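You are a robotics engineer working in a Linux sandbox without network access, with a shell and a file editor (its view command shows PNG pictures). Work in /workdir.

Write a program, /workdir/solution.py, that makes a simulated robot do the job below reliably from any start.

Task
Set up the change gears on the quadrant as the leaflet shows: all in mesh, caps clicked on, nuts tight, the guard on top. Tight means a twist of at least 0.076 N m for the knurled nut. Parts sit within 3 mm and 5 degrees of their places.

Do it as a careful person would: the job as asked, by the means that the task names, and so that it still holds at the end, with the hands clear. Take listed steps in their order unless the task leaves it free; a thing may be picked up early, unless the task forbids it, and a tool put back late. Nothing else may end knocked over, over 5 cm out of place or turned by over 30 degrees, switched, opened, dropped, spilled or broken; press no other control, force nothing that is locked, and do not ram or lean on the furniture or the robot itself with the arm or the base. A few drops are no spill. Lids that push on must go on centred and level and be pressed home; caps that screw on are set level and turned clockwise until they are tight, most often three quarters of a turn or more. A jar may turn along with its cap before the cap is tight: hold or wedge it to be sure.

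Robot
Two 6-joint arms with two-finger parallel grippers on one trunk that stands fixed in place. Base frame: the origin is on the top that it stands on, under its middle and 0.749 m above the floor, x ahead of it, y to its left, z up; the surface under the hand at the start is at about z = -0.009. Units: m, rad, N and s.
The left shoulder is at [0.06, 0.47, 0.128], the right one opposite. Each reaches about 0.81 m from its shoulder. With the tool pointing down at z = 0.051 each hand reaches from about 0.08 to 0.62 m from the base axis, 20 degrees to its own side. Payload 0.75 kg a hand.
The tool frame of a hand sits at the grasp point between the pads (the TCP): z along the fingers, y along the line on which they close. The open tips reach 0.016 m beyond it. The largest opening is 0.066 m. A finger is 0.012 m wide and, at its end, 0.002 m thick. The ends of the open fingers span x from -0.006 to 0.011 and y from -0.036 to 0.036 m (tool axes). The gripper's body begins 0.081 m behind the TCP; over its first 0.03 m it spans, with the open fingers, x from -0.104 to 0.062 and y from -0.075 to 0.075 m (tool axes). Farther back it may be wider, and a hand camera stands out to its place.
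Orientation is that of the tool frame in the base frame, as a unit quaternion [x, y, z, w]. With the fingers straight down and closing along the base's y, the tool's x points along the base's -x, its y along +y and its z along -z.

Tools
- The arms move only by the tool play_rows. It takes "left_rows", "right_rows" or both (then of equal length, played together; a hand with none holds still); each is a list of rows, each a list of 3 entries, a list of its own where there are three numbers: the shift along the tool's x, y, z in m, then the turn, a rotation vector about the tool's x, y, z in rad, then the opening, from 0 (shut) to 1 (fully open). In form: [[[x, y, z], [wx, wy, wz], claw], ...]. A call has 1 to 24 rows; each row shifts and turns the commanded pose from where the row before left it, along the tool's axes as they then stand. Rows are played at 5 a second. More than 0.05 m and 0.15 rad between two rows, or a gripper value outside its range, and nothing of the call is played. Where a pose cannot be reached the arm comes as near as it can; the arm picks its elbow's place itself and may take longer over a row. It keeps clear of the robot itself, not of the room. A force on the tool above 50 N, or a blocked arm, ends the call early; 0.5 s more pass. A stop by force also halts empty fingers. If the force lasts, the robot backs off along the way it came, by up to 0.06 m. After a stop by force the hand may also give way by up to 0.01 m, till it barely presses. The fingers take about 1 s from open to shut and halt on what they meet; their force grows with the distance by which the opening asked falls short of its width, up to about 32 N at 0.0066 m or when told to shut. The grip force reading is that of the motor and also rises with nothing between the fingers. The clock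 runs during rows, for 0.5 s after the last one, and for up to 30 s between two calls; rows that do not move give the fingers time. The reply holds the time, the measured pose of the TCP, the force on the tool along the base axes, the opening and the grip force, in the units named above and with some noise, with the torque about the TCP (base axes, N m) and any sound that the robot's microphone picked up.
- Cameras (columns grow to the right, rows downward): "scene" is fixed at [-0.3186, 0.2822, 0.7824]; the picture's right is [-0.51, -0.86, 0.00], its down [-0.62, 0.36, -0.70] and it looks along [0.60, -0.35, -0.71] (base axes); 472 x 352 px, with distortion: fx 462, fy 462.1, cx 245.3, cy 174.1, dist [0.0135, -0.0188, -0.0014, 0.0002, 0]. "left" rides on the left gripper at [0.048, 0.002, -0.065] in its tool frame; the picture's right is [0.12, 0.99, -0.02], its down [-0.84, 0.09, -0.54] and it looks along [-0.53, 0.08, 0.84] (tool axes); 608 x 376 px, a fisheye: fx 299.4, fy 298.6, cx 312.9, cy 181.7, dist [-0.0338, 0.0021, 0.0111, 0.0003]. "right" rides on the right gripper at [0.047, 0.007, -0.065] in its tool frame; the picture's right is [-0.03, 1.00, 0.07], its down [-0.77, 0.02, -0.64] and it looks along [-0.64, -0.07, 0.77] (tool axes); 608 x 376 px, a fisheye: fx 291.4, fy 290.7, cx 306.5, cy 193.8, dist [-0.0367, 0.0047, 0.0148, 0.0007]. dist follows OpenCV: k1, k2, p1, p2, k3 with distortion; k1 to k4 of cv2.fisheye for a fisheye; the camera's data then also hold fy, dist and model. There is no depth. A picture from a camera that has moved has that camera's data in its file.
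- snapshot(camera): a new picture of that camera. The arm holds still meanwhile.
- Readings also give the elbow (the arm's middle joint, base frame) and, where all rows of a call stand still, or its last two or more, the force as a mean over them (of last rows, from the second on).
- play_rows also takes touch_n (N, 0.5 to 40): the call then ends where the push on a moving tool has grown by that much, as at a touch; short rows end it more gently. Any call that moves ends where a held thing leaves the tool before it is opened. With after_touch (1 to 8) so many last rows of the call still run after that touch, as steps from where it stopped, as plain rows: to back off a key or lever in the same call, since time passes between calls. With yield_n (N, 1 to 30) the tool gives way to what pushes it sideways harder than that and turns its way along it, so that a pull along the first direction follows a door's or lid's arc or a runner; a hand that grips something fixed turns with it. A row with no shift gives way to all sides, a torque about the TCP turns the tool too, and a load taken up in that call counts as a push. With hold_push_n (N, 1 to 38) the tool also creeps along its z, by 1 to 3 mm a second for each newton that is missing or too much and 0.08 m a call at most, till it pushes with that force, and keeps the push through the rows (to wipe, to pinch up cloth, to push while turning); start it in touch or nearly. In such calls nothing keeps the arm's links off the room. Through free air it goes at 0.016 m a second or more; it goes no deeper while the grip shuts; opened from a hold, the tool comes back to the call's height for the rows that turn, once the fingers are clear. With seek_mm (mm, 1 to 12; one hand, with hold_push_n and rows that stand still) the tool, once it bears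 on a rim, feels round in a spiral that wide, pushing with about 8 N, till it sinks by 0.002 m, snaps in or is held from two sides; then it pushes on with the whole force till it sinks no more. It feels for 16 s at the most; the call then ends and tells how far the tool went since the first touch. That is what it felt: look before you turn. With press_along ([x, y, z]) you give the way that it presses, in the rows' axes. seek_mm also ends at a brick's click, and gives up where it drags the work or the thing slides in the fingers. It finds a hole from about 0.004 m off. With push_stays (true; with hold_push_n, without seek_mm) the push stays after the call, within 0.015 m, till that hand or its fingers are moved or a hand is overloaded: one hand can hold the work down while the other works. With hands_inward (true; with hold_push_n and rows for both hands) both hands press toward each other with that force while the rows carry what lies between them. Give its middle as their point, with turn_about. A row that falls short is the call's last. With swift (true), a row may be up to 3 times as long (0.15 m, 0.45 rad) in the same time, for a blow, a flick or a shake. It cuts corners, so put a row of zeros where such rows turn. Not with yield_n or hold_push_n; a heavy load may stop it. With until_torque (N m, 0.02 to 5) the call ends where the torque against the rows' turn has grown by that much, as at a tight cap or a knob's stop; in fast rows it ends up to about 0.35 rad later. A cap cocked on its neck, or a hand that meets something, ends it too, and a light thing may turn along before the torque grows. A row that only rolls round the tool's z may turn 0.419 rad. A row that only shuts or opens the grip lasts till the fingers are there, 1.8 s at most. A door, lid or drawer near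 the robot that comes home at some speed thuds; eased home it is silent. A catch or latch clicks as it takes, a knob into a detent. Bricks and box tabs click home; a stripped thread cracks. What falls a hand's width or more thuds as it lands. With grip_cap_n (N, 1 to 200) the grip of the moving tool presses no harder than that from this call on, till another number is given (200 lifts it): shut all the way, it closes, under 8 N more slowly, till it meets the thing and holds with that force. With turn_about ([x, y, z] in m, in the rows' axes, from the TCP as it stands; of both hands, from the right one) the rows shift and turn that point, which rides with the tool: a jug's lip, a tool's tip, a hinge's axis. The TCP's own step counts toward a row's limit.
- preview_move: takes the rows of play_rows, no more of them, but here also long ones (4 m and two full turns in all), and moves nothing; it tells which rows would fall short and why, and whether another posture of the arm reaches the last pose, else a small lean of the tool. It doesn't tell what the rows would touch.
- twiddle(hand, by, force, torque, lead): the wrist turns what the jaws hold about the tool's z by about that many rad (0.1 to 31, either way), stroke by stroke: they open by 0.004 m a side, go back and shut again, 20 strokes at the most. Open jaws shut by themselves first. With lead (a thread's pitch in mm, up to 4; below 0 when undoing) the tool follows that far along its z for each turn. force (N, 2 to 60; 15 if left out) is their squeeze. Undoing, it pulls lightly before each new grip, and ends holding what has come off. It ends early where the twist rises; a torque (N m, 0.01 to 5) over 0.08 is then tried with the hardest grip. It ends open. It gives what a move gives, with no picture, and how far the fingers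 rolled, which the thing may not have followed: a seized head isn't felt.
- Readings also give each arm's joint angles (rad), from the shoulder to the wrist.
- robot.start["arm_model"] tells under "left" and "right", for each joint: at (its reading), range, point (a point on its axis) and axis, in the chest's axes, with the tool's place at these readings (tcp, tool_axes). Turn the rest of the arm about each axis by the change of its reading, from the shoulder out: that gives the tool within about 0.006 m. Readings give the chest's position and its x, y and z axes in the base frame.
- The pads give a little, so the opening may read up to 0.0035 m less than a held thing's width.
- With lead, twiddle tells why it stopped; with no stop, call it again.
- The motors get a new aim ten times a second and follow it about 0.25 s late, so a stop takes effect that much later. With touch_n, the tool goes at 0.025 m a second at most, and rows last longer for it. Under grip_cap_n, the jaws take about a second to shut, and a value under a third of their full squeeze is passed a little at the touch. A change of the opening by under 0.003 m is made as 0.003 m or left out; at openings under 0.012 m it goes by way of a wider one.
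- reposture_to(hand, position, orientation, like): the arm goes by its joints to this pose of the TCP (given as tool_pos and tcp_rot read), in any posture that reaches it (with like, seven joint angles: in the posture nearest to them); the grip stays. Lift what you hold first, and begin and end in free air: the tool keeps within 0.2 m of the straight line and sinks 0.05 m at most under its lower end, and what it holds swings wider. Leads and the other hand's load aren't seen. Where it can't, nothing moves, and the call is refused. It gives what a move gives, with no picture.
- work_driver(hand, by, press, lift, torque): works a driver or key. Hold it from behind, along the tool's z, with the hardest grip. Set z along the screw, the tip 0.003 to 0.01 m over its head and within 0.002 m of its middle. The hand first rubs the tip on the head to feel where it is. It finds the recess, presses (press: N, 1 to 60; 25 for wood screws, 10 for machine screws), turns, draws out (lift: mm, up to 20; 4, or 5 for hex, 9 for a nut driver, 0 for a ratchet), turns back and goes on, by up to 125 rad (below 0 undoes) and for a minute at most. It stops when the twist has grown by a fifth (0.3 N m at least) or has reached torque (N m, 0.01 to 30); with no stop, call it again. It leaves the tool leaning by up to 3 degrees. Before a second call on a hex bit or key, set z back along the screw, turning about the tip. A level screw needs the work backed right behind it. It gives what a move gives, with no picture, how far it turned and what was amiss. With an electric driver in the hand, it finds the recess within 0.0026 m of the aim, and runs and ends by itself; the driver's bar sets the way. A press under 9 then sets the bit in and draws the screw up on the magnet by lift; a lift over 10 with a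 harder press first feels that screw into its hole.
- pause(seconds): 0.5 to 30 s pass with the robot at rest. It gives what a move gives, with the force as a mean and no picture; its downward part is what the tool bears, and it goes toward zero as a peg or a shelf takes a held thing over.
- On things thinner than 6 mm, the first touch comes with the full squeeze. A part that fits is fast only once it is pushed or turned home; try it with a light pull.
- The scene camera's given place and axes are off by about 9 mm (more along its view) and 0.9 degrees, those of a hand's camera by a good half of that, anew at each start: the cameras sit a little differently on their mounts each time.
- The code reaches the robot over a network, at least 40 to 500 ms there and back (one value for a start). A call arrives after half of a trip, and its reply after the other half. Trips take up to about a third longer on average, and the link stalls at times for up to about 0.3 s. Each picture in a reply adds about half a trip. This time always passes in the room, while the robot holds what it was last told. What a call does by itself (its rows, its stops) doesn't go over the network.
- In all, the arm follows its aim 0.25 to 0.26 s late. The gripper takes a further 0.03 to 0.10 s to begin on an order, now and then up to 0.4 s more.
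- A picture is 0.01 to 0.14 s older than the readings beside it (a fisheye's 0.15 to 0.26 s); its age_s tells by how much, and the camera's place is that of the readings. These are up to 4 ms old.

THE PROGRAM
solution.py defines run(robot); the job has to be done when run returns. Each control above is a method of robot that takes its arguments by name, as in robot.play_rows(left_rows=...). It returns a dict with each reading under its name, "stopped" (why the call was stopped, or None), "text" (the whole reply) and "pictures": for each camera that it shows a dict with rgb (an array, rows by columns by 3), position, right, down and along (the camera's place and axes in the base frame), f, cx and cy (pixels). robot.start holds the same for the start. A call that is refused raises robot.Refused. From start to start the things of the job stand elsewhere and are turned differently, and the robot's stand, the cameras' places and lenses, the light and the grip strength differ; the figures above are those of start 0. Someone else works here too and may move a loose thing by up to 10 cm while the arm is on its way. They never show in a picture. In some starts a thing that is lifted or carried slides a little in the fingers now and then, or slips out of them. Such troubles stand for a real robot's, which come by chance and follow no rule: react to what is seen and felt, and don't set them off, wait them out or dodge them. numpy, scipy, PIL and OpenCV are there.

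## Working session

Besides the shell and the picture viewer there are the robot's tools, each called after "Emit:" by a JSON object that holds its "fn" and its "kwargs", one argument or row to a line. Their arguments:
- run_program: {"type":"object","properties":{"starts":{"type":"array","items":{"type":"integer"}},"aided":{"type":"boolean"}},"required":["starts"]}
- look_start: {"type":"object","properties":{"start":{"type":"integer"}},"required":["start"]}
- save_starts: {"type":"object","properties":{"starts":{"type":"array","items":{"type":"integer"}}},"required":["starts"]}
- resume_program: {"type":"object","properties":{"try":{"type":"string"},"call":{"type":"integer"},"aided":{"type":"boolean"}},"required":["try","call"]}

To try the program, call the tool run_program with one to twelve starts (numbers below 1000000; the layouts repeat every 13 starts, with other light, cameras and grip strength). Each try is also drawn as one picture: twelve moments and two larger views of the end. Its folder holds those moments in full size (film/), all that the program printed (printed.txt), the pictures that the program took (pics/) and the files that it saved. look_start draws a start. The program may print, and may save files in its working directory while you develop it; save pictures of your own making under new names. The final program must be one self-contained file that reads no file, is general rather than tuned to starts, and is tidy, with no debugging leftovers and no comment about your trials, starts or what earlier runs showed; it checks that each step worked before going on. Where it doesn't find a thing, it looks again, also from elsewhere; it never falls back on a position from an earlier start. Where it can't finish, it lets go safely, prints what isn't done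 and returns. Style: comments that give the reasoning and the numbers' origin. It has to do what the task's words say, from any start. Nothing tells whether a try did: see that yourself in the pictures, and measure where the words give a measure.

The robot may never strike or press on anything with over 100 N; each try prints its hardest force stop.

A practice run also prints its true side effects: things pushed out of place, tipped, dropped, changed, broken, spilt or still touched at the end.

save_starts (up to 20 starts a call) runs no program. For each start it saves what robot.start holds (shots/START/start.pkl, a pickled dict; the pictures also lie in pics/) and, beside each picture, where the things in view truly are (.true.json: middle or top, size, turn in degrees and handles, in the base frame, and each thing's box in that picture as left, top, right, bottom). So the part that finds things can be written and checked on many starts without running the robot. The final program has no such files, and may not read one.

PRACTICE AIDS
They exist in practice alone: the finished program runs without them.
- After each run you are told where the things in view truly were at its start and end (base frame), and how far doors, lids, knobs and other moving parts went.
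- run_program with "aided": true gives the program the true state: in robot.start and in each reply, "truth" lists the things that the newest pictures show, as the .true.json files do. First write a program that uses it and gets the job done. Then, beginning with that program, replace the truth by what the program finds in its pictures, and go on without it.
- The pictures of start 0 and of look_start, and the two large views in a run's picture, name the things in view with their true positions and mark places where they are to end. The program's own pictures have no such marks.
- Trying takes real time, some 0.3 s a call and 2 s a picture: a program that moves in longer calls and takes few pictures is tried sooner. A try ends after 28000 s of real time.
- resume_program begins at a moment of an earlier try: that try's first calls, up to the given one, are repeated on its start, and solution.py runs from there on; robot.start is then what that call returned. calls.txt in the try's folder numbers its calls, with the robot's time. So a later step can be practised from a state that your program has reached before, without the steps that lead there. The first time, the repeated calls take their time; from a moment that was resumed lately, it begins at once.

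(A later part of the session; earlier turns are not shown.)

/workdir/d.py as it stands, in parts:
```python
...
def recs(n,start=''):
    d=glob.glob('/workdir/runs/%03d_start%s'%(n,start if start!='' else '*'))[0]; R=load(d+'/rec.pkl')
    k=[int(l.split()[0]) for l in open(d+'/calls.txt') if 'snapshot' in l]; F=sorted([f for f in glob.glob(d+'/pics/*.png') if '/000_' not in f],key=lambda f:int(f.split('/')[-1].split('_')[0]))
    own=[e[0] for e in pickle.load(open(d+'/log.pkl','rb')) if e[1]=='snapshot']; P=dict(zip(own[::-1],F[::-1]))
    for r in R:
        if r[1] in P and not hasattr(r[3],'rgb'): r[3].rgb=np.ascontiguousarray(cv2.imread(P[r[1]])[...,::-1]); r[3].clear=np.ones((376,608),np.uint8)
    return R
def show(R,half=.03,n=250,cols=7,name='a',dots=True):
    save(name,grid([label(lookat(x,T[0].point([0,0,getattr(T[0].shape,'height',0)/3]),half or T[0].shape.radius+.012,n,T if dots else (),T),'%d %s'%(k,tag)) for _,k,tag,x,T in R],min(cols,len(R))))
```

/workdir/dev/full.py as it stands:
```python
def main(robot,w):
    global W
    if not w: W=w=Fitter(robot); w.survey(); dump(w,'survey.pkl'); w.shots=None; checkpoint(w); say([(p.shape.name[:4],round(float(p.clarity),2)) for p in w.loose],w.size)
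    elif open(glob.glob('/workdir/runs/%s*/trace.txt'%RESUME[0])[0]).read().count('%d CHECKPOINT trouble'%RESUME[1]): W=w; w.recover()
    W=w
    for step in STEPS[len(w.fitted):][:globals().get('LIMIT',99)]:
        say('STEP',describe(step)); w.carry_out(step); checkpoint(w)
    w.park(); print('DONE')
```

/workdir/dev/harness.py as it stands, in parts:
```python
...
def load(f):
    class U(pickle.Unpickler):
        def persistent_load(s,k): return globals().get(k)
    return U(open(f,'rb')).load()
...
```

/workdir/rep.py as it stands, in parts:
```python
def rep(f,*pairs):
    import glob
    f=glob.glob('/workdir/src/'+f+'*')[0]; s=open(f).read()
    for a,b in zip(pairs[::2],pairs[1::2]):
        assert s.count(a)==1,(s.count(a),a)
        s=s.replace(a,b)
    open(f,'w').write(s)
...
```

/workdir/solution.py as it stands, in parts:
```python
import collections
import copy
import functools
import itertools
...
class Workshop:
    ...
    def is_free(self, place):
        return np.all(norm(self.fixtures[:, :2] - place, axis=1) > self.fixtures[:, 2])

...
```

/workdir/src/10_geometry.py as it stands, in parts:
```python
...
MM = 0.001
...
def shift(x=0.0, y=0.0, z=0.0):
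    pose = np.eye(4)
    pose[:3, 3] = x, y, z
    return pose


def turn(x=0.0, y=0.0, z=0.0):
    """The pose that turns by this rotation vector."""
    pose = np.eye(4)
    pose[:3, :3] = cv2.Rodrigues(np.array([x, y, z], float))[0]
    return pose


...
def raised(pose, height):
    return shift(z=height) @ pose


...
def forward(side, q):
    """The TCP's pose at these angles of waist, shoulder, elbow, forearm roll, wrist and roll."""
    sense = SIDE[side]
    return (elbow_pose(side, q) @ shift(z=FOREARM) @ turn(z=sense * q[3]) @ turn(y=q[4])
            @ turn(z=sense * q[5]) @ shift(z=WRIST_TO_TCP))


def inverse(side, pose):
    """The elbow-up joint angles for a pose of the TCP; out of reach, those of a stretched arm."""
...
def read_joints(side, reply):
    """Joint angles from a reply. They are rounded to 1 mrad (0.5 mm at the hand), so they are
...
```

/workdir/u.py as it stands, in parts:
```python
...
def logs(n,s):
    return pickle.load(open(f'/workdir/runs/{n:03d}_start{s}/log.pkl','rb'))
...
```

```bash
cd /workdir && cat src/60_finding.py d.py u.py rep.py
```

```text
# ------------------------------------------------------------------------------------------------
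# Finding things. Colours change with the light and the metal parts mirror the room, so things are
# known by their edges.
# ------------------------------------------------------------------------------------------------

def freedom(aside=5 * MM, up=0.0, tilt=0.0, yaw=0.0, size=0.0):
    """How far a fit may be expected to change a pose, and the size."""
    return np.array([aside, aside, up, tilt, tilt, yaw, size]) + 1e-7


def fit(thing, shots, spread, reaches=(4, 2, 1.5), others=()):
    """Moves a thing till its edges lie on those in the shots; gives the share of them that do."""
    start, size = thing.pose, thing.size
    for reach in reaches:
        views = [Edges(shot, thing, [shot.hand, *others], reach) for shot in shots]
        for tolerance in (reach / 2, reach / 3, reach / 3):
            matrix = np.diag(spread ** -2)
            vector = matrix @ np.r_[step_between(start, thing.pose), thing.size - size]
            for edges in views:
                levers = edges.points() - thing.pose[:3, 3]
                sums = edges.sums(np.dstack([motion_of(levers), levers / thing.size]), tolerance)
                matrix, vector = matrix + sums[0], vector + sums[1]
            step = -np.linalg.solve(matrix, vector)
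            thing.pose, thing.size = nudged(thing.pose, step[:6]), thing.size + step[6]
    agreement = np.concatenate([edges.agreement() for edges in views] + [np.zeros(10)])
    return agreement.mean()


def shifts(reach, axes=np.eye(3)[:2], step=0.5 * MM):
    """A grid of shifts along some axes."""
    row = np.arange(-reach, reach + step / 2, step)
    return np.array(list(itertools.product(row, repeat=len(axes)))) @ axes


def seek(thing, shots, steps, turns=(0.0,), others=()):
    """Moves a thing by that of the steps, and turns it about its axis by that of the turns, with
    which its edges show best."""
    start, scores = thing.pose, np.zeros((len(turns), len(steps)))
    for row, angle in zip(scores, turns):
        thing.pose, count = start @ turn(z=angle), 10
        for shot in shots:
            points, normals = thing.outline(shot, [shot.hand, *others])
            if len(points):
                pixels = shot.project(points)[:, None] + steps @ shot.flow(points).transpose(0, 2, 1)
                row += np.einsum("nkd,nd->k", sample(shot.edges, pixels), doubled(normals))
                count += len(points)
        row /= count
    best_turn, best_step = np.unravel_index(scores.argmax(), scores.shape)
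    thing.pose = shift(*steps[best_step]) @ start @ turn(z=turns[best_turn])
    return scores.max()


def yaw_freedom(kind):
    """Only teeth and the guard's sheet tell a fit how a part is turned."""
    return 0.05 * bool(kind.teeth or kind is GUARD)


def tooth_turns(kind):
    """Turns that cover one pitch of a wheel's teeth."""
    return np.arange(-3, 3) / 6 * 2 * np.pi / kind.teeth if kind.teeth else [0.0]


class EdgeMap:
    """The edges that many shots agree on at one height over the bench, on the cells of the map."""

    def __init__(self, shots, z, smoothing, area=MAP_AREA):
        self.low, high = to_cells(area)
        total = np.zeros((*(high - self.low), 2), np.float32)
        weights = np.full(total.shape[:2], 0.1, np.float32)
        for shot in shots:
            if abs(shot.eye[:2] - np.clip(shot.eye[:2], *area)).max() > 1.3 * (shot.eye[2] - z):
                continue
            low, pixels, weight = ground_grid(shot, z, area)
            weight *= sample(shot.clear, pixels, cv2.INTER_NEAREST)
            edges = edge_field(sample(shot.rgb, pixels), smoothing / CELL, 3)
            (i, j), (rows, columns) = low - self.low, weight.shape
            total[i:i + rows, j:j + columns] += edges * weight[..., None]
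            weights[i:i + rows, j:j + columns] += weight
        self.image = total / weights[..., None]

    def scan(self, edges, size, yaw=0.0, coarse=1):
        """How well edges fit at each place (every coarse-th cell), up to 1."""
        image = cv2.resize(self.image, None, fx=1 / coarse, fy=1 / coarse,
                           interpolation=cv2.INTER_AREA)
        cells = to_cells(apply(turn(z=yaw), edges[:, :3])[:, :2] * size / coarse)
        normals = apply(turn(z=yaw + np.pi / 2), edges[:, 3:])[:, 1::-1]
        half = abs(cells).max()
        stencil = np.zeros((2 * half + 1, 2 * half + 1, 2), np.float32)
        np.add.at(stencil, tuple(cells.T + half), doubled(normals) / len(edges))
        return blur(sum(cv2.filter2D(image[..., k], -1, stencil[..., k],
                                     borderType=cv2.BORDER_CONSTANT) for k in (0, 1)), 0.6)

    def peaks(self, scores, count, coarse=1):
        """The places of the best scores, 16 mm apart at least, each with its score."""
        for _ in range(count):
            _, best, _, spot = cv2.minMaxLoc(scores)
            cv2.circle(scores, spot, 20 // coarse, 0, -1)
            yield best, (self.low + (np.array(spot[::-1]) + 0.5) * coarse - 0.5) * CELL


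def facing(thing, shots, count):
    """The nearest shots that show a thing's top, from no flatter than 56 degrees off upright."""
    top = thing.point([0, 0, getattr(thing.shape, "height", 0)])
    shown = [shot for shot in shots if sample(shot.clear, shot.project(top)[None, None]).all()
             and shot.eye[2] - top[2] > np.cos(56 * DEG) * norm(shot.eye - top)]
    return sorted(shown, key=lambda shot: norm(shot.eye - top))[:count]


ROUND = np.arange(360) * DEG


def spun(thing, spots):
    """Where spots of a thing come to lie for each degree that it turns about its axis."""
    flat = np.exp(1j * ROUND)[:, None] * (spots[:, 0] + 1j * spots[:, 1])
    return thing.point(np.dstack([flat.real, flat.imag, np.broadcast_to(spots[:, 2], flat.shape)]))


def contrast_round(thing, shots, edges, inside, others, measure):
    """For each degree that a thing turns, the mean measure of the contrast (a logarithm for each
    colour) across some edges of it, from their side that faces the points inside to the other."""
    points, ahead, inside = (spun(thing, spots) for spots in
                             (edges[:, :3], edges[:, :3] + 1e-5 * edges[:, 3:], inside))
    total, weights = np.zeros(360), np.full(360, 1e-3)
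    for shot in shots:
        pixels = shot.project(points)
        across = (shot.project(ahead) - pixels)[..., ::-1] * [-1, 1]
        across *= np.sign(((pixels - shot.project(inside)) * across).sum(2, keepdims=True))
        across *= 1.2 / (norm(across, axis=2, keepdims=True) + 1e-12)
        light = np.log(np.float32(shot.rgb) + 20)
        contrast = sample(light, pixels + across) - sample(light, pixels - across)
        weight = shot.in_lens(pixels, 2) * (0.1 / norm(shot.eye - thing.pose[:3, 3])) ** 2
        for other in {shot.hand, *others} - {thing}:
            weight *= ~other.hides(shot.eye, points.reshape(-1, 3)).reshape(weight.shape)
        total += (weight * measure(contrast)).sum(1)
        weights += weight.sum(1)
    return total / (weights + 0.2 * weights.max())


def keyway_signs(part, shots, others):
    """A keyway shows by its three walls and by the break in the edge of the bore."""
    def strength(edges):
        return contrast_round(part, shots, edges, edges[:, :3] * [0, 0, 1], others,
                              lambda contrast: np.tanh(norm(contrast, axis=2) / 0.5))

    signs = strength(keyway()) - 0.5 * strength(circle(BORE, WHEEL_HEIGHT, span=(-0.2, 0.2)))
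    if part.shape is BLACK:
        # Black on black hardly shows, but the wheel's white number lies a quarter turn on.
        signs += strength(np.vstack([circle(diameter, WHEEL_HEIGHT, span=(-112 * DEG, -68 * DEG))
                                     for diameter in range(19, 31)]))
    return signs


def key_signs(sleeve, shots, others):
    """A sleeve's key is black: darker than what is round it, above all in red."""
    edges = key_edges()
    core = edges[:, :3] * [0, 0, 1] + [(KEY_REACH - 1.2) * MM, 0, 0]
    barrel = Thing(Shape([Ring(0, BARREL + 0.3, 0, SLEEVE_HEIGHT)], [edges]), sleeve.pose, sleeve.size)
    return contrast_round(sleeve, shots, edges, core, [barrel, *others],
                          lambda contrast: np.tanh(contrast[..., 0] / 0.3))


def sheet_signs(guard, shots, others):
    """The guard's sheet is clear, but it tints what lies under it yellow."""
    return contrast_round(guard, shots, SHEET, SHEET[:, :3] * [0, 0, 1], others,
                          lambda contrast: np.tanh((contrast[..., 2] - contrast[..., 1]) / 0.05))


def find_turn(part, shots, others=(), doubt=np.inf):
    """Turns a part's model till its key, keyway or sheet is where the shots show it; doubt is how
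    far off it may be. Gives by how much that direction stands out from all others."""
    if part.shape in (CAP, NUT):
        return np.inf
    signs = {SLEEVE: key_signs, GUARD: sheet_signs}.get(part.shape, keyway_signs)(part, shots, others)
    signs -= 0.1 * np.minimum(1, (wrap(ROUND) / doubt) ** 2)
    if part.shape is GUARD:
        signs[90:270] = signs.min()     # its two ends are alike
    signs = gaussian_filter1d(signs, 0.7 if part.shape is GUARD else 2, mode="wrap")
    best = signs.argmax()
    pitch = 2 * np.pi / (part.shape.teeth or 360)
    part.pose = part.pose @ turn(z=round(ROUND[best] / pitch) * pitch)
    return signs[best] - np.roll(signs, -best)[30:-30].max()


def find_quadrant(shots):
    edges = EdgeMap(shots, RIM[0, 2], 1.3 * MM)
    (_, place), yaw, size = max(
        ((next(edges.peaks(edges.scan(RIM, size, yaw, 4), 1, 4)), yaw, size)
         for yaw in np.arange(-60, 61, 3) * DEG for size in (0.95, 1.0, 1.05)),
        key=lambda found: found[0][0])
    quadrant = Thing(QUADRANT, shift(*place) @ turn(z=yaw), size)
    near = sorted(shots, key=lambda shot: norm(shot.eye[:2] - place))[:16]
    if fit(quadrant, near, freedom(yaw=0.1, size=0.03), (10, 6, 3, 2, 1.5)) < 0.5:
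        raise Trouble("the quadrant isn't to be seen")
    return quadrant


def find_leaflet(shots):
    """Points all over the leaflet, which leans on a stand behind the work. The shots show only
    its lower part, so a plane is fitted to features that pairs of them share there."""
    ahead = np.array([0.6, 0.0, 0.05])
    shots = [shot for shot in shots if shot.eye[0] > 0.2 and shot.in_lens(shot.project(ahead))]
    features = [(shot, *cv2.SIFT_create(800).detectAndCompute(shot.rgb, shot.clear)) for shot in shots]
    points = []
    for (one, spots, looks), (other, other_spots, other_looks) in itertools.combinations(features, 2):
        for best, second in cv2.BFMatcher().knnMatch(looks, other_looks, k=2):
            if best.distance < 0.7 * second.distance:
                ray = one.rays(np.array(spots[best.queryIdx].pt))
                other_ray = other.rays(np.array(other_spots[best.trainIdx].pt))
                across = np.cross(ray, other_ray)
                if norm(across) > 0.2:
                    depth, _, gap = np.linalg.solve(np.c_[ray, other_ray, across], other.eye - one.eye)
                    points += [one.eye + depth * ray] * int(abs(gap) < 1.5 * MM)
    points = np.array([p for p in points if 0.45 < p[0] < 0.8 and p[2] > 0.03])
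    for tolerance in (0.03, 0.01, 0.003):
        if len(points) < 50:
            raise Trouble("the leaflet isn't to be seen")
        terms = np.c_[points[:, 1:], np.ones(len(points))]
        plane = np.linalg.lstsq(terms, points[:, 0], rcond=None)[0]
        points = points[abs(terms @ plane - points[:, 0]) < tolerance]
    right, left = np.percentile(points[:, 1], (1, 99)) + [-0.04, 0.04]
    return np.array([(plane @ (y, z, 1), y, z) for y in np.linspace(right, left, 20)
                     for z in np.arange(0, 0.32, 0.02)])


def overlap(one, other):
    return norm(one.pose[:2, 3] - other.pose[:2, 3]) < 0.8 * (one.shape.radius + other.shape.radius)


def find_parts(shots, stock, size, is_free, area=MAP_AREA, level=0.0):
    """The parts of a stock that stand upright at a level, on free places within an area. Each
    kind's top face proposes places, its whole shape is fitted there, and the best fits count."""
    edge_maps, found = {}, []
    for kind, count in stock.items():
        z = kind.face[0][0, 2]
        if z not in edge_maps:
            # At the wheels' height the teeth are blurred away.
            smoothing = 1.3 * MM if z == WHEEL_HEIGHT * MM else 0.7 * MM
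            edge_maps[z] = EdgeMap(shots, level + z * size, smoothing, area)
        scores = np.min([edge_maps[z].scan(edges, size) for edges in kind.face], 0)
        for score, place in edge_maps[z].peaks(scores, count + 6):
            part = Thing(kind, shift(*place, level), size)
            near = facing(part, shots, 5)
            if score > 0.15 and near and is_free(place):
                seek(part, near, shifts((3 if kind.teeth else 1) * MM), tooth_turns(kind))
                if kind is GUARD:
                    part.pose = shift(*place, level)
                    find_turn(part, near)
                found.append((fit(part, near, freedom(yaw=yaw_freedom(kind)), (1.5, 1.5)), part))
    parts = []
    for clarity, part in sorted(found, key=lambda pair: -pair[0]):
        if (clarity > 0.33 and sum(other.shape is part.shape for other in parts) < stock[part.shape]
                and not any(overlap(part, other) for other in parts)):
            find_turn(part, facing(part, shots, 6))
            parts.append(part)
            part.clarity = clarity #DEV
    return parts
# development helper: loads the program's sections and the recorded pictures
import sys,time,glob; sys.path.insert(0,'/workdir')
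from u import *
for _f in sorted(glob.glob('/workdir/src/[0-9]*.py')): exec(compile(open(_f).read(),_f,'exec'))
np.set_printoptions(suppress=True,linewidth=200,precision=2)
def shots7(s,n=7):
    L=logs(n,s); cal={k:Calibration(k,L[0]['r']) for k in SIDE}; S=[]
    for e in L:
        if e['kind']=='snap' and e['cam']!='scene':
            k=e['hand']; x=Shot(e['r']['pictures'][k],cal[k],read_joints(k,e['last']),e['last'][k+'_finger_gap'],np.zeros(12)); x.tag=e['tag']; x.e={a:b for a,b in e.items() if a!='r'}; S.append(x)
    return cal,S,L
def g8(im,k=127): return np.uint8(np.clip(128+im*k,0,255))
def M(s):
    c,S,G=pickle.load(open(f"/workdir/dev/m{s}.pkl","rb")); return c,[x for x in S if x.clear is not None],G
def ortho(x,c,z,w,h,res,yaw=0):
    v,u=np.mgrid[:h,:w]; P=apply(shift(c[0],c[1],z)@turn(z=yaw),np.stack([-(v-(h-1)/2)*res,-(u-(w-1)/2)*res,0*u],-1))
    px=x.project(P); return sample(x.rgb,px,cv2.INTER_CUBIC),sample(x.clear,px,cv2.INTER_NEAREST)
def lookat(x,p,half,n=220,things=(),others=()):
    # upright pinhole crop aimed at p
    d=p-x.eye; D=norm(d); d/=D; r=np.cross(d,[0,0,1.]); r/=norm(r); dn=np.cross(d,r)
    v,u=(np.mgrid[:n,:n]-(n-1)/2)*2*half/n
    im=sample(x.rgb,x.project(p+u[...,None]*r+v[...,None]*dn),cv2.INTER_CUBIC)
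    for t in things:
        for P in t.outline(x,[x.hand,*others])[0]:
            e=P-x.eye; e=e*D/(e@d); cv2.circle(im,tuple(int(round((a*n/2/half+(n-1)/2)*16)) for a in (e@r,e@dn)),6,(0,255,255),-1,cv2.LINE_AA,4)
    return im
KN={'red change wheel':RED,'keyed sleeve':SLEEVE,'spacing collar':COLLAR,'knurled nut':NUT,'black change wheel':BLACK,'gold change wheel':GOLD,'green change wheel':GREEN,'silver change wheel':SILVER,'blue change wheel':BLUE,'retaining cap':CAP,'gear guard':GUARD}
def rzmap(items,R,Z,step=0.1):
    # mean edge contrast over circles (r,z) about given axes; and flank contrast
    rs=np.arange(0,R,step); zs=np.arange(*Z,step); A=np.zeros((2,len(zs),len(rs))); N=np.zeros((2,len(zs),len(rs)))+1e-3
    for T,x in items:
        f=np.float32(x.rgb); gx=cv2.Scharr(f,-1,1,0)/32; gy=cv2.Scharr(f,-1,0,1)/32
        def ev(P,t):
            px=x.project(T.point(P*MM)); d=x.project(T.point(P*MM+t*1e-5))-px; d/=norm(d,axis=-1,keepdims=True)+1e-12
            g=norm(sample(gx,px,cv2.INTER_CUBIC)*d[...,1:]-sample(gy,px,cv2.INTER_CUBIC)*d[...,:1],axis=2)/1.7; m=sample(x.clear,px,0); return g/(g+20)*m,m
        r,z=np.meshgrid(rs,zs)
        for a in np.arange(0,6.28,0.26):
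            g,m=ev(np.dstack([r*np.cos(a),r*np.sin(a),z]),np.array([-np.sin(a),np.cos(a),0])); A[0]+=g; N[0]+=m
        e=T.local(x.eye)/MM
        if norm(e[:2])>0.6*(e[2]-Z[1]):
          for sg in (1,-1):
            a=bearing(e)+sg*np.arccos(r/norm(e[:2])); g,m=ev(np.dstack([r*np.cos(a),r*np.sin(a),z]),np.array([0,0,1.])); A[1]+=g; N[1]+=m
    A/=N; out=[]
    for a in A:
        im=cv2.applyColorMap(np.uint8(255*(a-a.min())/(a.max()-a.min()+1e-9))[::-1],cv2.COLORMAP_TURBO)[...,::-1]; out.append(im)
    a=A[0]; pk=(a==cv2.dilate(a,np.ones((9,9))))&(a>a.min()+0.45*(a.max()-a.min()))
    return np.hstack(out),sorted([(round(2*rs[j],1),round(zs[i],1),round(a[i,j],2)) for i,j in zip(*np.nonzero(pk))],key=lambda t:-t[2])[:5]
exec(open('/workdir/dev/harness.py').read()); PX=None
def series(n,side,aim):
    A=forward(side,aim); R=[]
    for k,name,kw,r in log(n):
        if name=='play_rows' and side+'_rows' in kw:
            for p,w,g in kw[side+'_rows']: A=A@shift(*p)@turn(*w)
            q=read_joints(side,r); J=jacobian(lambda x:forward(side,x),q)
            R.append((k,r['time_s'],inverse(side,A),q,-J.T@np.r_[r[side+'_wrist_force'],r[side+'_torque']]))
            if r['stopped']: A=forward(side,q)
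    return [np.array(x) for x in zip(*R)]
def recs(n,start=''):
    d=glob.glob('/workdir/runs/%03d_start%s'%(n,start if start!='' else '*'))[0]; R=load(d+'/rec.pkl')
    k=[int(l.split()[0]) for l in open(d+'/calls.txt') if 'snapshot' in l]; F=sorted([f for f in glob.glob(d+'/pics/*.png') if '/000_' not in f],key=lambda f:int(f.split('/')[-1].split('_')[0]))
    own=[e[0] for e in pickle.load(open(d+'/log.pkl','rb')) if e[1]=='snapshot']; P=dict(zip(own[::-1],F[::-1]))
    for r in R:
        if r[1] in P and not hasattr(r[3],'rgb'): r[3].rgb=np.ascontiguousarray(cv2.imread(P[r[1]])[...,::-1]); r[3].clear=np.ones((376,608),np.uint8)
    return R
def show(R,half=.03,n=250,cols=7,name='a',dots=True):
    save(name,grid([label(lookat(x,T[0].point([0,0,getattr(T[0].shape,'height',0)/3]),half or T[0].shape.radius+.012,n,T if dots else (),T),'%d %s'%(k,tag)) for _,k,tag,x,T in R],min(cols,len(R))))
import pickle, json, numpy as np, cv2
def st(i): return pickle.load(open(f'/workdir/shots/{i}/start.pkl','rb'))
def save(name,rgb,s=1):
    if s!=1: rgb=cv2.resize(rgb,None,fx=s,fy=s,interpolation=cv2.INTER_CUBIC)
    cv2.imwrite('/workdir/v/'+name+'.png',np.ascontiguousarray(rgb[...,::-1]) if rgb.ndim==3 else rgb)
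def grid(ims,n):
    h=max(i.shape[0] for i in ims); w=max(i.shape[1] for i in ims)
    r=(len(ims)+n-1)//n
    G=np.zeros((r*h,n*w,3),np.uint8)
    for k,i in enumerate(ims):
        if i.ndim==2: i=np.dstack([i]*3)
        G[k//n*h:k//n*h+i.shape[0],k%n*w:k%n*w+i.shape[1]]=i
    return G
def truth(i):
    out={}
    for c in ('scene','left','right'):
        for t in json.load(open(f'/workdir/shots/{i}/pics/000_{c}.true.json'))['things']:
            out[(t['name'],tuple(t.get('centre',t.get('top'))))]=t
    return sorted(out.values(),key=lambda t:t['name'])
import glob
def log(n):
    return pickle.load(open(glob.glob(f'/workdir/runs/{n:03d}_*/log.pkl')[0],'rb'))
def logs(n,s):
    return pickle.load(open(f'/workdir/runs/{n:03d}_start{s}/log.pkl','rb'))
def label(im,t,col=(255,255,0),y=12,sc=0.42):
    im=np.ascontiguousarray(im); cv2.putText(im,str(t),(2,y),0,sc,(0,0,0),3); cv2.putText(im,str(t),(2,y),0,sc,col,1); return im
def rep(f,*pairs):
    import glob
    f=glob.glob('/workdir/src/'+f+'*')[0]; s=open(f).read()
    for a,b in zip(pairs[::2],pairs[1::2]):
        assert s.count(a)==1,(s.count(a),a)
        s=s.replace(a,b)
    open(f,'w').write(s)
def cut(f,a,b,new):
    import glob
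    f=glob.glob('/workdir/src/'+f+'*')[0]; s=open(f).read()
    assert s.count(a)==1,(s.count(a),a)
    i=s.index(a); j=s.index(b,i+1) if b else len(s)
    open(f,'w').write(s[:i]+new+s[j:])
```

```bash
cd /workdir && python - <<'E'
from rep import *
rep('10','import collections\n','import collections\nimport contextlib\n')
E
cat > names.py <<'E'
import sys,symtable,builtins,ast
src=open(sys.argv[1]).read(); t=symtable.symtable(src,'x','exec')
top={s.get_name() for s in t.get_symbols() if s.is_assigned() or s.is_imported() or s.is_namespace()}
used=set()
def walk(t):
    for s in t.get_symbols():
        if s.is_global() and s.is_referenced():
            used.add(s.get_name())
            if s.get_name() not in top and not hasattr(builtins,s.get_name()): print('undefined',t.get_name(),s.get_name())
        if t.get_type()=='function' and s.is_local() and not s.is_referenced() and not s.get_name().startswith(('_','.')) and not any(s.get_name() in [x.get_name() for x in c.get_symbols() if x.is_free()] for c in t.get_children()): print('unused local',t.get_name(),s.get_name())
    for c in t.get_children(): walk(c)
walk(t); print('unused globals',top-used)
attrs={n.attr for n in ast.walk(ast.parse(src)) if isinstance(n,ast.Attribute) and isinstance(n.ctx,ast.Load)}
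print('unused methods',[f.name for c in ast.parse(src).body if isinstance(c,ast.ClassDef) for f in c.body if isinstance(f,ast.FunctionDef) and f.name not in attrs])
E
./mk dev/full.py && python names.py solution.py
```

```text
unused local jacobian here
unused local path way
unused local flanks self
unused local flanks eye
unused local flanks heights
unused local outline eye
unused local fingers line
unused local keyed_bore gap
unused local toothing pitch
unused local toothing flank
unused local toothing tooth
unused local rounded_rectangle out
unused local genexpr k
unused local fit others
unused local seek row
unused local find_leaflet ahead
unused local hand_balls gap
unused local __init__ robot
unused local columns but
unused local hands_round hand
unused local genexpr pose
unused local let_go self
unused local turn_nut self
unused local turn_nut hand
unused local wound_back self
undefined say PX
unused local persistent_id s
undefined persistent_id PX
unused local reducer_override s
unused local persistent_load s
undefined checkpoint PX
undefined record PX
undefined _sh PX
undefined run PX
undefined run W
unused globals {'os', 'run', '_', 'sys'}
unused methods ['__getattr__']
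```

Emit:
{"fn": "run_program", "kwargs": {
  "starts": [0,3],
  "aided": true
}}

```text
start 0: the program ran to its end; ended at 414 s after 296 calls; force stops 0; side effects: train is still touched; picture: runs/019_start0/film.png
truly, at the start (base frame, m): black change wheel middle [0.164, 0.181, -0.004], turned -174.0 degrees; red change wheel middle [0.288, -0.539, -0.004], turned -106.0 degrees; gold change wheel middle [0.168, 0.043, -0.004], turned 132.0 degrees; green change wheel middle [0.258, 0.22, -0.004], turned 56.0 degrees; silver change wheel middle [0.19, 0.266, -0.004], turned 175.0 degrees; blue change wheel middle [0.433, 0.233, -0.004], turned -151.0 degrees; keyed sleeve middle [0.489, -0.334, 0.003], turned -168.0 degrees; keyed sleeve middle [0.508, -0.201, 0.003], turned -52.0 degrees; keyed sleeve middle [0.354, -0.233, 0.003], turned 129.0 degrees; keyed sleeve middle [0.3, -0.202, 0.003], turned 155.0 degrees; spacing collar middle [0.18, -0.077, -0.004], turned -68.0 degrees; spacing collar middle [0.443, 0.152, -0.004], turned -93.0 degrees; gear guard middle [0.437, -0.013, 0.005], turned -101.0 degrees; knurled nut middle [0.321, -0.279, 0.002], turned -13.0 degrees; retaining cap middle [0.156, 0.003, -0.003], turned -156.0 degrees; knurled nut middle [0.365, -0.384, 0.002], turned -61.0 degrees
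truly, at the end (base frame, m): black change wheel middle [0.262, -0.006, 0.034], turned 111.0 degrees; red change wheel middle [0.288, -0.539, -0.004], turned -106.0 degrees; gold change wheel middle [0.168, 0.043, -0.004], turned 132.0 degrees; green change wheel middle [0.258, 0.22, -0.004], turned 56.0 degrees; silver change wheel middle [0.19, 0.266, -0.004], turned 175.0 degrees; blue change wheel middle [0.433, 0.233, -0.004], turned -151.0 degrees; keyed sleeve middle [0.29, -0.112, 0.017], turned -125.0 degrees; keyed sleeve middle [0.268, -0.075, 0.017], turned -106.0 degrees; keyed sleeve middle [0.28, -0.035, 0.017], turned -114.0 degrees; keyed sleeve middle [0.259, 0.0, 0.017], turned 107.0 degrees; spacing collar middle [0.18, -0.077, -0.004], turned -68.0 degrees; spacing collar middle [0.443, 0.152, -0.004], turned -93.0 degrees; gear guard middle [0.437, -0.013, 0.005], turned -101.0 degrees; knurled nut middle [0.321, -0.279, 0.002], turned -13.0 degrees; retaining cap middle [0.156, 0.003, -0.003], turned -156.0 degrees; knurled nut middle [0.365, -0.384, 0.002], turned -61.0 degrees
           ~~~~~~~~~~~~^^
Refused: row 5 steps farther than a row can; nothing moved

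calls 296 real 396 cpu 52

start 3: the program ran to its end; ended at 681 s after 455 calls; force stops 0; side effects: train is still touched; picture: runs/019_start3/film.png
truly, at the start (base frame, m): black change wheel middle [0.279, 0.183, -0.004], turned 96.0 degrees; red change wheel middle [0.144, 0.047, -0.004], turned -68.0 degrees; gold change wheel middle [0.185, 0.238, -0.004], turned 101.0 degrees; green change wheel middle [0.325, 0.328, -0.004], turned 128.0 degrees; silver change wheel middle [0.321, -0.148, -0.004], turned -150.0 degrees; blue change wheel middle [0.243, -0.161, -0.004], turned 12.0 degrees; keyed sleeve middle [0.078, -0.178, 0.003], turned 116.0 degrees; keyed sleeve middle [0.32, -0.382, 0.003], turned -14.0 degrees; keyed sleeve middle [0.411, -0.145, 0.003], turned 88.0 degrees; keyed sleeve middle [0.227, -0.331, 0.003], turned -126.0 degrees; spacing collar middle [0.491, -0.227, -0.004], turned -111.0 degrees; spacing collar middle [0.506, 0.213, -0.004], turned -42.0 degrees; gear guard middle [0.377, 0.047, 0.005], turned -78.0 degrees; knurled nut middle [0.19, -0.087, 0.002], turned -177.0 degrees; retaining cap middle [0.135, -0.009, -0.003], turned 24.0 degrees; knurled nut middle [0.153, -0.154, 0.002], turned 55.0 degrees
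truly, at the end (base frame, m): black change wheel middle [0.252, 0.078, 0.014], turned -103.0 degrees; red change wheel middle [0.271, 0.042, 0.014], turned 72.0 degrees; gold change wheel middle [0.256, 0.0, 0.031], turned -101.0 degrees; green change wheel middle [0.276, -0.037, 0.03], turned 55.0 degrees; silver change wheel middle [0.321, -0.148, -0.004], turned -150.0 degrees; blue change wheel middle [0.243, -0.161, -0.004], turned 12.0 degrees; keyed sleeve middle [0.271, 0.042, 0.017], turned 75.0 degrees; keyed sleeve middle [0.276, -0.036, 0.017], turned 55.0 degrees; keyed sleeve middle [0.252, 0.078, 0.017], turned -104.0 degrees; keyed sleeve middle [0.256, 0.002, 0.017], turned -99.0 degrees; spacing collar middle [0.491, -0.227, -0.004], turned -111.0 degrees; spacing collar middle [0.506, 0.213, -0.004], turned -42.0 degrees; gear guard middle [0.402, -0.036, 0.005], turned -79.0 degrees; knurled nut middle [0.19, -0.087, 0.002], turned -177.0 degrees; retaining cap middle [0.135, -0.009, -0.003], turned 24.0 degrees; knurled nut middle [0.153, -0.154, 0.002], turned 55.0 degrees
black wheel on stud 1: the black wheel has slipped
           ~~~~~~~~~~~~^^
Refused: row 1 steps farther than a row can; nothing moved

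calls 455 real 615 cpu 67
```

```bash
cd /workdir && ./tr 19 0 | grep -v preview | cut -c1-200 | tail -n +1 | head -150
```

```text
138 CHECKPOINT t=147
138 [('slee', 0.83), ('cap', 0.81), ('blue', 0.81), ('slee', 0.79), ('coll', 0.77), ('gree', 0.76), ('silv', 0.75), ('coll', 0.75), ('gold', 0.74), ('nut', 0.73), ('cap', 0.72), ('slee', 0.71), ('nut'
138 STEP sleeve on stud 1
139 PLAN sleeve right 4.28 lean 0.0 [0.3 -0.2] [0.26 -0. 0.01]
142 examine sleeve 0.57 0.06
142 turn 0.06 -8.0
148 key 0.38 -4.0
149 PLAN sleeve right 3.1 lean 0.0 [0.3 -0.2] [0.26 -0. 0.01]
153 examine sleeve 0.57 0.06
153 turn 0.05 -5.0
155 examine sleeve 0.62 0.06
156 settle 0 [-0.21 -0.14 -1.62 -5.42 2.97 -2.44]
157 settle 0 [-0.32 0.29 1.15 -1.76 -0.69 6.99]
158 examine sleeve 0.53 0.07
159 shut 13.9 12.9
161 held 0.5 0.5 [-0.14 0.02 -0.41 -1.5 -9. -0.01]
165 held 0.48 0.49 [-1.15 -0.69 1.06 9.64 12.98 0.01]
168 settle 2 [-0.53 0.05 0.11 0.08 1.38 -1.16]
169 down 27.0 [0.54 0.57 23. 6.77 -4.58 1.83]
170 down 2.0 [0.9 1.16 -0.79 4.43 -4.62 -4.39]
171 held 0.62 0.62 [-0.09 0.09 0.06 -3.9 1.26 0.05]
175 stud 0.61 0.61 [-0.11 0.12 -0.47 0. -0. 0.]
175 CHECKPOINT t=234
175 STEP sleeve on stud 2
176 PLAN sleeve right 0.82 lean 0.0 [0.36 -0.24] [0.28 -0.04 0.01]
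179 examine sleeve 0.68 0.09
179 turn 0.44 4.0
181 examine sleeve 0.65 0.09
182 settle 0 [0.38 0.52 0.27 4.11 -3.43 2.25]
183 settle 0 [-0.27 -0.87 -0.16 -0.39 2.76 -0.35]
184 examine sleeve 0.58 0.14
185 shut 13.9 12.9
187 held 0.5 0.51 [-1.36 -0.18 -1.44 8.71 -79.51 -0.4]
190 held 0.54 0.54 [0.06 -0.18 0.08 6.65 4.75 0.59]
191 settle 0 [0.08 -0.55 -0.73 -6.1 -0.82 -1.15]
192 down 28.0 [0.11 0.58 24.48 7.09 0.31 0.64]
193 down 2.0 [0.23 0.45 0.48 7.21 -0.11 -0.21]
194 held 0.47 0.47 [-0.21 -0.2 0.49 1.61 18.13 0.47]
198 stud 0.64 0.64 [0.29 0.2 0.33 0. -0. 0.]
198 CHECKPOINT t=269
198 STEP sleeve on stud 3
199 PLAN sleeve right 0.63 lean 0.0 [0.51 -0.2] [0.27 -0.08 0.01]
202 examine sleeve 0.67 0.12
202 turn 0.42 5.0
204 examine sleeve 0.61 0.14
207 settle 2 [-0.15 -0.39 -1.56 -2.13 1.63 -4.15]
213 settle 5 [-0.42 -0.52 0.63 -1.81 2.75 1.36]
214 examine sleeve 0.55 0.18
215 shut 13.9 12.5
217 held 0.46 0.46 [-0.12 -0.02 0.19 4.37 1.38 -0.01]
220 held 0.51 0.51 [0.12 -0.03 -0.44 -2.3 -6.34 0.]
223 settle 2 [-0.15 -0.27 -1.39 -2.8 -0.4 5.01]
224 down 28.0 [0.05 -0.15 23.02 0.88 1.52 0.26]
225 down 2.0 [0.14 -0.29 0.46 1.19 -0.11 0.28]
226 held 0.43 0.43 [0.15 0.21 -0.31 -13.38 5.14 -0.04]
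230 stud 0.65 0.65 [0.42 0.14 -1.79 0. -0. 0.]
230 CHECKPOINT t=312
230 STEP sleeve on stud 4
231 PLAN sleeve right 0.3 lean 0.0 [0.49 -0.34] [0.29 -0.11 0.01]
234 examine sleeve 0.66 0.19
234 turn 0.47 -6.0
236 examine sleeve 0.63 0.25
237 settle 0 [0.74 -0.43 -1.36 3.27 -0.19 -0.67]
239 settle 1 [0.84 0.52 0.59 0.75 -4.83 5.15]
240 examine sleeve 0.61 0.38
241 shut 13.9 12.9
243 held 0.49 0.49 [-1.72 -0.33 0.06 17.43 -76.6 -0.5]
246 held 0.52 0.52 [0.24 -0.12 -0.34 15.3 10.33 1.48]
248 settle 1 [-0.12 -0.27 -0.85 -2.84 -1.14 -1.17]
249 down 27.0 [0.75 0.62 21.75 2.98 -2.18 1.52]
250 down 2.0 [0.48 0.11 0.37 3.28 -0.73 2.62]
251 held 0.51 0.51 [-0.42 -0.19 0.71 -8.03 3.33 -0.43]
255 stud 0.65 0.65 [0.13 -0.33 -0.72 -0. -0. 0.]
255 CHECKPOINT t=347
255 STEP black wheel on stud 1
262 key 0.34 4.0
263 PLAN black wheel left 0.66 lean 0.0 [0.17 0.18] [0.26 -0. 0.02]
267 examine black wheel 0.68 0.1
267 turn 0.72 0.1
269 examine black wheel 0.69 0.1
271 settle 1 [-0.53 0.5 0.4 1.37 -0.73 2.97]
272 settle 0 [0.49 -0.37 0.68 2.31 -0.32 0.24]
273 examine black wheel 0.63 0.12
274 shut 39.0 37.6
276 held 0.68 0.68 [-0.65 -0.05 0.23 3.33 -0.25 3.63]
280 held 0.66 0.66 [0.33 0. -0.25 -4.31 2.76 1.56]
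287 settle 6 [0.54 -0.72 1.66 -4.99 -1.89 -0.87]
288 down 2.0 [2.58 -6.82 19.86 -45.86 -16.44 0.43]
289 held 0.6 0.6 [0.05 -0.21 -0.41 34.54 49.66 -0.56]
290 down 2.0 [2.16 -7.01 19.7 -41.81 -17.94 0.74]
291 held 0.55 0.55 [0.25 -0.08 -0.23 11.11 60.8 -5.65]
292 down 2.0 [2.05 -7.33 20.03 -47.14 -17.42 6.3]
293 held 0.52 0.52 [0.33 -0. -0.3 1.95 57.96 -6.78]
294 down 2.0 [2.15 -7.89 19.5 -50.98 -17.73 9.05]
295 held 0.51 0.51 [0.28 -0.03 -0.42 12.73 62.48 -2.41]
296 self.run([goal - lag(goal, 0) + self.bias for goal in goals], **options)
 ~~~~~~~~^^^^^^^^^^^^^^^^^^^^^^^^^^^^^^^^^^^^^^^^^^^^^^^^^^^^^^^^^^^^^^^^
 File "solution.py", line 1195, in run
 self.note(self.robot.play_rows(**self.rows(some, self.aim), **options))
 ~~~~~~~~~~~~~~~~~~~~^^^^^^^^^^^^^^^^^^^^^^^^^^^^^^^^^^^^^^^^
 File "solution.py", line 2021, in call
 r=f(**kw); s.t=r.get('time_s',s.t); s.truth=r.get('truth')
 ~~~~~~~~~~~~^^
Refused: row 5 steps farther than a row can; nothing moved

296 CHECKPOINT crash t=414
```

```bash
cd /workdir && ./tr 19 3 | grep -v preview | cut -c1-160 | sed -n '/STEP black/,$p' | grep -v -e examine -e 'settle' -e CHECKP | head -90; python - <<'E'
exec(open('d.py').read())
R=[r for r in recs(19,0) if r[0]>=262]
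show([r for r in R if r[0] in (262,276,280,289,291,295)],half=.035,n=330,cols=3)
E
```

```text
282 STEP black wheel on stud 1
286 key 0.4 -2.0
290 PLAN black wheel left 1.57 lean 0.0 [0.28 0.19] [0.25 0.08 0.02]
293 turn 0.71 0.03
299 shut 38.92 37.7
301 held 0.6 0.6 [-0.47 0.02 0.13 1.95 -0.44 0.21]
306 held 0.59 0.59 [0.11 0.03 -0.07 0.57 4.47 0.33]
314 down 2.0 [-0.25 -4.84 2. -15.93 -9.11 0.98]
315 held 0.18 0.23 [-1.05 -0.11 -6.99 -1.28 91.05 -50.88]
320 held 0.22 0.24 [-0.64 0.16 -5.62 -15.24 -254.92 42.93]
322 down 2.0 [-0.19 -2.27 8.64 -22.69 -1.35 -1.23]
322 TROUBLE the black wheel has slipped
328 stud 0.63 0.63 [0.11 -0.18 0.4 0. 0. -52.34]
328 STEP red wheel on stud 2
331 key 0.14 5.0
335 key 0.22 0.0
336 mesh 0.59 -0.97
340 PLAN red wheel right 1.5 lean 0.0 [0.14 0.05] [0.27 0.04 0.02]
344 turn 0.75 0.02
357 shut 47.9 46.9
359 held 0.68 0.68 [-0.23 -0.01 0.11 1.26 -5.05 2.35]
363 held 0.71 0.71 [0.25 0.08 -0.05 -2.01 5.03 -1.57]
371 down 16.47 [-0.22 -0.82 9.75 -0.19 -0.24 -1.41]
372 down 16.47 [-0.03 0.59 12.5 2.6 -0.66 -2.95]
373 down 2.0 [-0.03 0.49 1.15 3.59 -3.85 1.25]
374 held 0.67 0.67 [0.05 -0.04 -0.12 2.08 -3.94 1.83]
378 stud 0.69 0.69 [0.06 0.01 1.11 0. 0. -7.93]
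378 STEP gold wheel on stud 3
382 key 0.35 5.0
386 PLAN gold wheel left 1.57 lean 0.0 [0.18 0.24] [0.26 0. 0.02]
389 turn 0.78 -0.24
395 shut 29.94 28.4
397 held 0.65 0.65 [-0.63 0.01 0.31 2.05 -8.27 5.03]
402 held 0.65 0.65 [-0.02 -0.08 0.01 -0.55 -3.34 -11.95]
406 down 2.0 [0.45 -4.32 4.29 -15.78 -5.31 -0.94]
407 held 0.31 0.31 [0.09 0.14 0.06 -0.69 2.58 -4.02]
408 down 2.0 [0.25 -3.22 2.48 -16.43 -4.35 1.83]
409 held 0.34 0.34 [0.09 -0.12 -0.1 7.49 -6.7 17.62]
410 down 2.0 [0.25 -3.02 1.03 -13.64 -4.63 2.91]
411 held 0.32 0.32 [-0.08 0.14 -0.12 -0.85 -4.37 -12.76]
415 stud 0.31 0.31 [-0.13 -0.06 -0.61 0. -0. -35.02]
415 STEP green wheel on stud 4
419 key 0.11 3.0
424 key 0.26 1.0
425 mesh 0.34 -3.77
426 PLAN green wheel left 0.53 lean 0.0 [0.32 0.33] [0.28 -0.03 0.02]
430 turn 0.92 -0.03
439 shut 59.88 59.3
441 held 0.7 0.7 [0.02 -0.01 0.08 2.7 1.9 0.01]
445 held 0.72 0.72 [-0.01 -0.03 0.01 1.01 -3.25 2.55]
453 down 16.47 [0.3 -1.45 16.78 -7.28 -1.24 -2.07]
454 held 0.31 0.66 [1.28 0.02 -0.47 -5.7 239.35 -10.36]
455 self.run([goal - lag(goal, 0) + self.bias for goal in goals], **options)
 ~~~~~~~~^^^^^^^^^^^^^^^^^^^^^^^^^^^^^^^^^^^^^^^^^^^^^^^^^^^^^^^^^^^^^^^^
 File "solution.py", line 1195, in run
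 self.note(self.robot.play_rows(**self.rows(some, self.aim), **options))
 ~~~~~~~~~~~~~~~~~~~~^^^^^^^^^^^^^^^^^^^^^^^^^^^^^^^^^^^^^^^^
 File "solution.py", line 2021, in call
 r=f(**kw); s.t=r.get('time_s',s.t); s.truth=r.get('truth')
 ~~~~~~~~~~~~^^
Refused: row 1 steps farther than a row can; nothing moved
```

View /workdir/v/a.png

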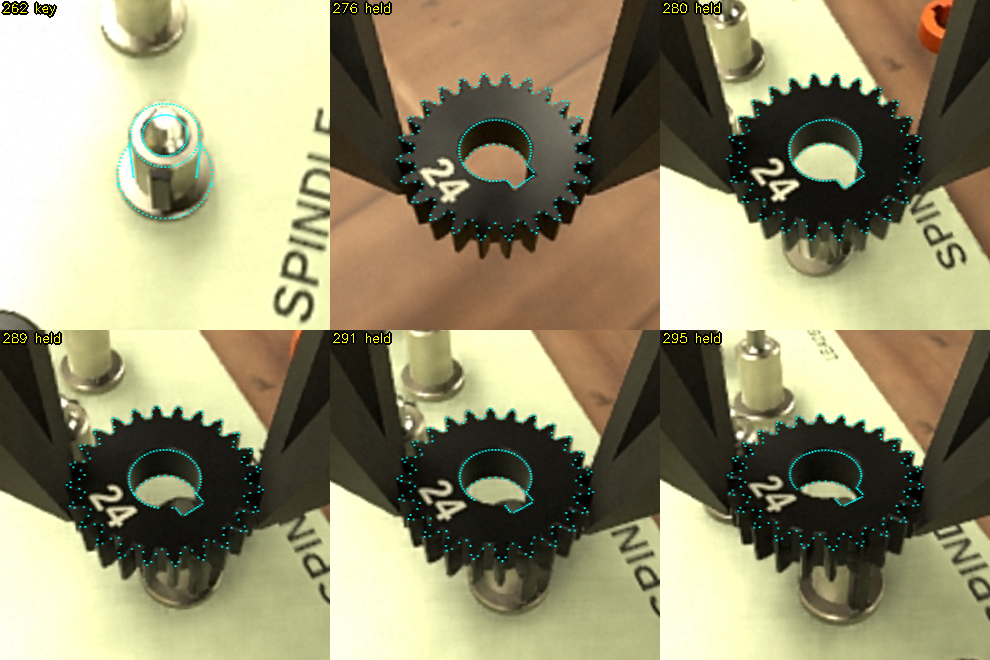

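```bash
cd /workdir && cat >> d.py <<'E'
def track(n,s,side,a,b,ck=None):
    # aims and joints of one arm between two calls, from the checkpoint before a
    d='/workdir/runs/%03d_start%d/'%(n,s)
    if ck: w=load(ck); c=int(ck.split('ck')[-1][:-4])
    else: c=max(k for k in (int(f.split('ck')[-1][:-4]) for f in glob.glob(d+'ck*.pkl')) if k<a); w=load(d+'ck%d.pkl'%c)
    arm=[x for x in w.arms if x.side==side][0]; A=forward(side,arm.aim); R=[]
    for k,name,kw,r in logs(n,s):
        if name=='play_rows' and side+'_rows' in kw and c<k<=b:
            for p,v,g in kw[side+'_rows']: A=A@shift(*p)@turn(*v)
            q=read_joints(side,r)
            if k>=a: R.append((k,inverse(side,A),q,np.array(r[side+'_wrist_force']),len(kw[side+'_rows'])))
            if r['stopped']: A=forward(side,q)
    return w,arm,R
E
python - <<'E'
exec(open('d.py').read())
np.set_printoptions(precision=1)
for s,a,b in((0,279,288),(3,305,314),(3,444,453)):
  w,arm,R=track(19,s,'left',a,b); q0=R[-2][2]; P0=forward('left',q0)
  print(q0,'dq/dz',(inverse('left',raised(P0,-MM))-q0)*1000)
  for k,aim,q,f,n in R: print(k,n,'aim',(aim-q0)[[0,1,2,4]]*1000,'q',(q-q0)[[0,1,2,4]]*1000,'p',(forward('left',q)[:3,3]-P0[:3,3])*1000,f)
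E
```

```text
[ 1.2  0.6  1.2 -0.   1.3 -0.7] dq/dz [ 0.   1.1  1.5 -0.  -2.6  0.1]
279 6 aim [  4.8 -15.1 -22.   21.9] q [  6.9 -22.3  -9.9  21.7] p [-1.9 -1.  14.3] [ 0.8 -1.7  2.9]
281 5 aim [ -0.9   3.1 -11.6  -6.1] q [ 3.   0.1 -6.9  2.1] p [-0.6 -1.9  1.9] [ 0.2 -0.2  2.5]
282 4 aim [ -1.8 -15.5 -10.2  -5.5] q [ 1.5 -0.  -0.1 -2.3] p [-0.2 -0.6  0. ] [  4.4 -10.9  -1.2]
283 2 aim [ -2.4 -16.8 -14.5  -3.9] q [ 1.2  0.1 -0.1 -1.8] p [-0.6 -0.7 -0. ] [ 3.7 -8.3 -2.1]
284 2 aim [ -3.2 -18.3 -14.9  -4. ] q [ 1.   0.  -0.  -1.8] p [-0.4 -0.6 -0. ] [ 0.9 -1.9 -3.5]
285 2 aim [ -3.9 -19.7 -15.3  -4. ] q [ 0.7  0.  -0.  -0. ] p [-0.3 -0.2  0. ] [-0.1 -0.5 -4.3]
286 2 aim [ -4.4 -21.  -15.7  -5.4] q [ 0.1  0.   0.  -0. ] p [-0. -0. -0.] [ 2.2 -5.4 -1.9]
287 2 aim [ -4.6 -22.4 -16.1  -6.3] q [0. 0. 0. 0.] p [0. 0. 0.] [-0.9  0.5 -4.4]
288 11 aim [ -5.2  25.7  28.8 -80.6] q [ -1.1  -8.9  28.7 -73.8] p [ 2.6 -6.7 -3.6] [-1.5  0.3 21. ]
[1.1 0.4 1.7 0.1 1.1 2.2] dq/dz [ 0.   1.5  1.4  0.1 -2.8 -0.2]
305 6 aim [  0.9 -19.8 -15.8  19.1] q [ -2.2 -17.9 -14.5  20.1] p [ 0.2 -2.3 11.8] [ 1.4 -1.6  2.9]
307 5 aim [ 5.2 -0.8  0.8 -9.1] q [-1.3  0.1  3.  -5.9] p [ 0.2 -0.2 -0.8] [ 0.6 -0.9  3.7]
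308 3 aim [  6.3 -11.6  -8.3  -2.3] q [ 0.2 -0.1  3.5  3.3] p [-0.9  1.6 -0.9] [-2.4  5.  -2.5]
309 2 aim [  6.6 -11.   -9.9  -7.8] q [ 0.1 -0.1  3.1 -2.1] p [-0.3  0.6 -0.8] [-0.1  0.6 -0.8]
310 2 aim [  7.2 -10.5 -10.7  -6.2] q [ 0.1 -0.1  3.1 -2.1] p [-0.3  0.6 -0.8] [-0.7  3.2 -1.6]
311 2 aim [  7.8 -10.1 -11.8  -6.2] q [ 0.1 -0.1  3.1 -2.1] p [-0.3  0.6 -0.8] [-1.2  3.5 -2.2]
312 2 aim [  8.4  -9.6 -12.8  -6.3] q [ 0.1 -0.1  3.1 -2.1] p [-0.3  0.6 -0.8] [-1.8  2.8 -1.6]
313 2 aim [  9.   -9.2 -13.9  -6.3] q [0. 0. 0. 0.] p [0. 0. 0.] [-3.1  6.9 -2.7]
314 10 aim [  9.7  45.7  27.6 -87.2] q [  7.4  37.4  27.9 -84. ] p [ -0.4  -4.6 -23.6] [ 0.6 -1.  12.5]
[ 1.2  0.8  1.   0.1  1.4 -0.3] dq/dz [ 0.   0.8  1.9  0.  -2.7 -0.2]
444 6 aim [  5.3 -22.6 -34.5  28.3] q [  2.7 -10.1 -28.4  36.9] p [-1.9 -1.1 14. ] [-1.1  0.5  0.4]
446 6 aim [ 3.6 -7.2 -3.6 -5.3] q [ 3.  -0.8  4.3 -3.2] p [-2.3 -0.6 -0.8] [ 0.5 -2.9  1.8]
447 4 aim [  1.  -13.1 -20.3   3.3] q [-0.4  0.   4.7  1.5] p [-1.   1.1 -1.4] [-2.9  6.1 -1.4]
448 2 aim [  0.9 -12.  -25.1   2.5] q [-0.5 -0.  -2.4  2.8] p [-0.4 -0.2  0.8] [-5.  11.4 -3.8]
449 2 aim [  0.1  -9.7 -22.1   2.2] q [-0.3  0.2  0.1 -8.5] p [ 0.3 -1.7 -0.1] [ 3.2 -7.1  0.2]
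450 2 aim [ -0.8  -8.  -25.9  11.4] q [0. 0. 0. 0.] p [0. 0. 0.] [-4.1  7.  -2.3]
451 2 aim [ -1.9  -5.6 -28.2  10.2] q [0. 0. 0. 0.] p [0. 0. 0.] [-3.6  9.4 -1.5]
452 2 aim [ -2.9  -3.5 -30.5  11.7] q [0. 0. 0. 0.] p [0. 0. 0.] [-3.2  7.3 -1.8]
453 7 aim [ -3.9  19.1   0.4 -26. ] q [ -2.2  10.5  11.5 -26.6] p [ 1.1 -1.3 -9.1] [ 2.5 -8.7 13.5]
```

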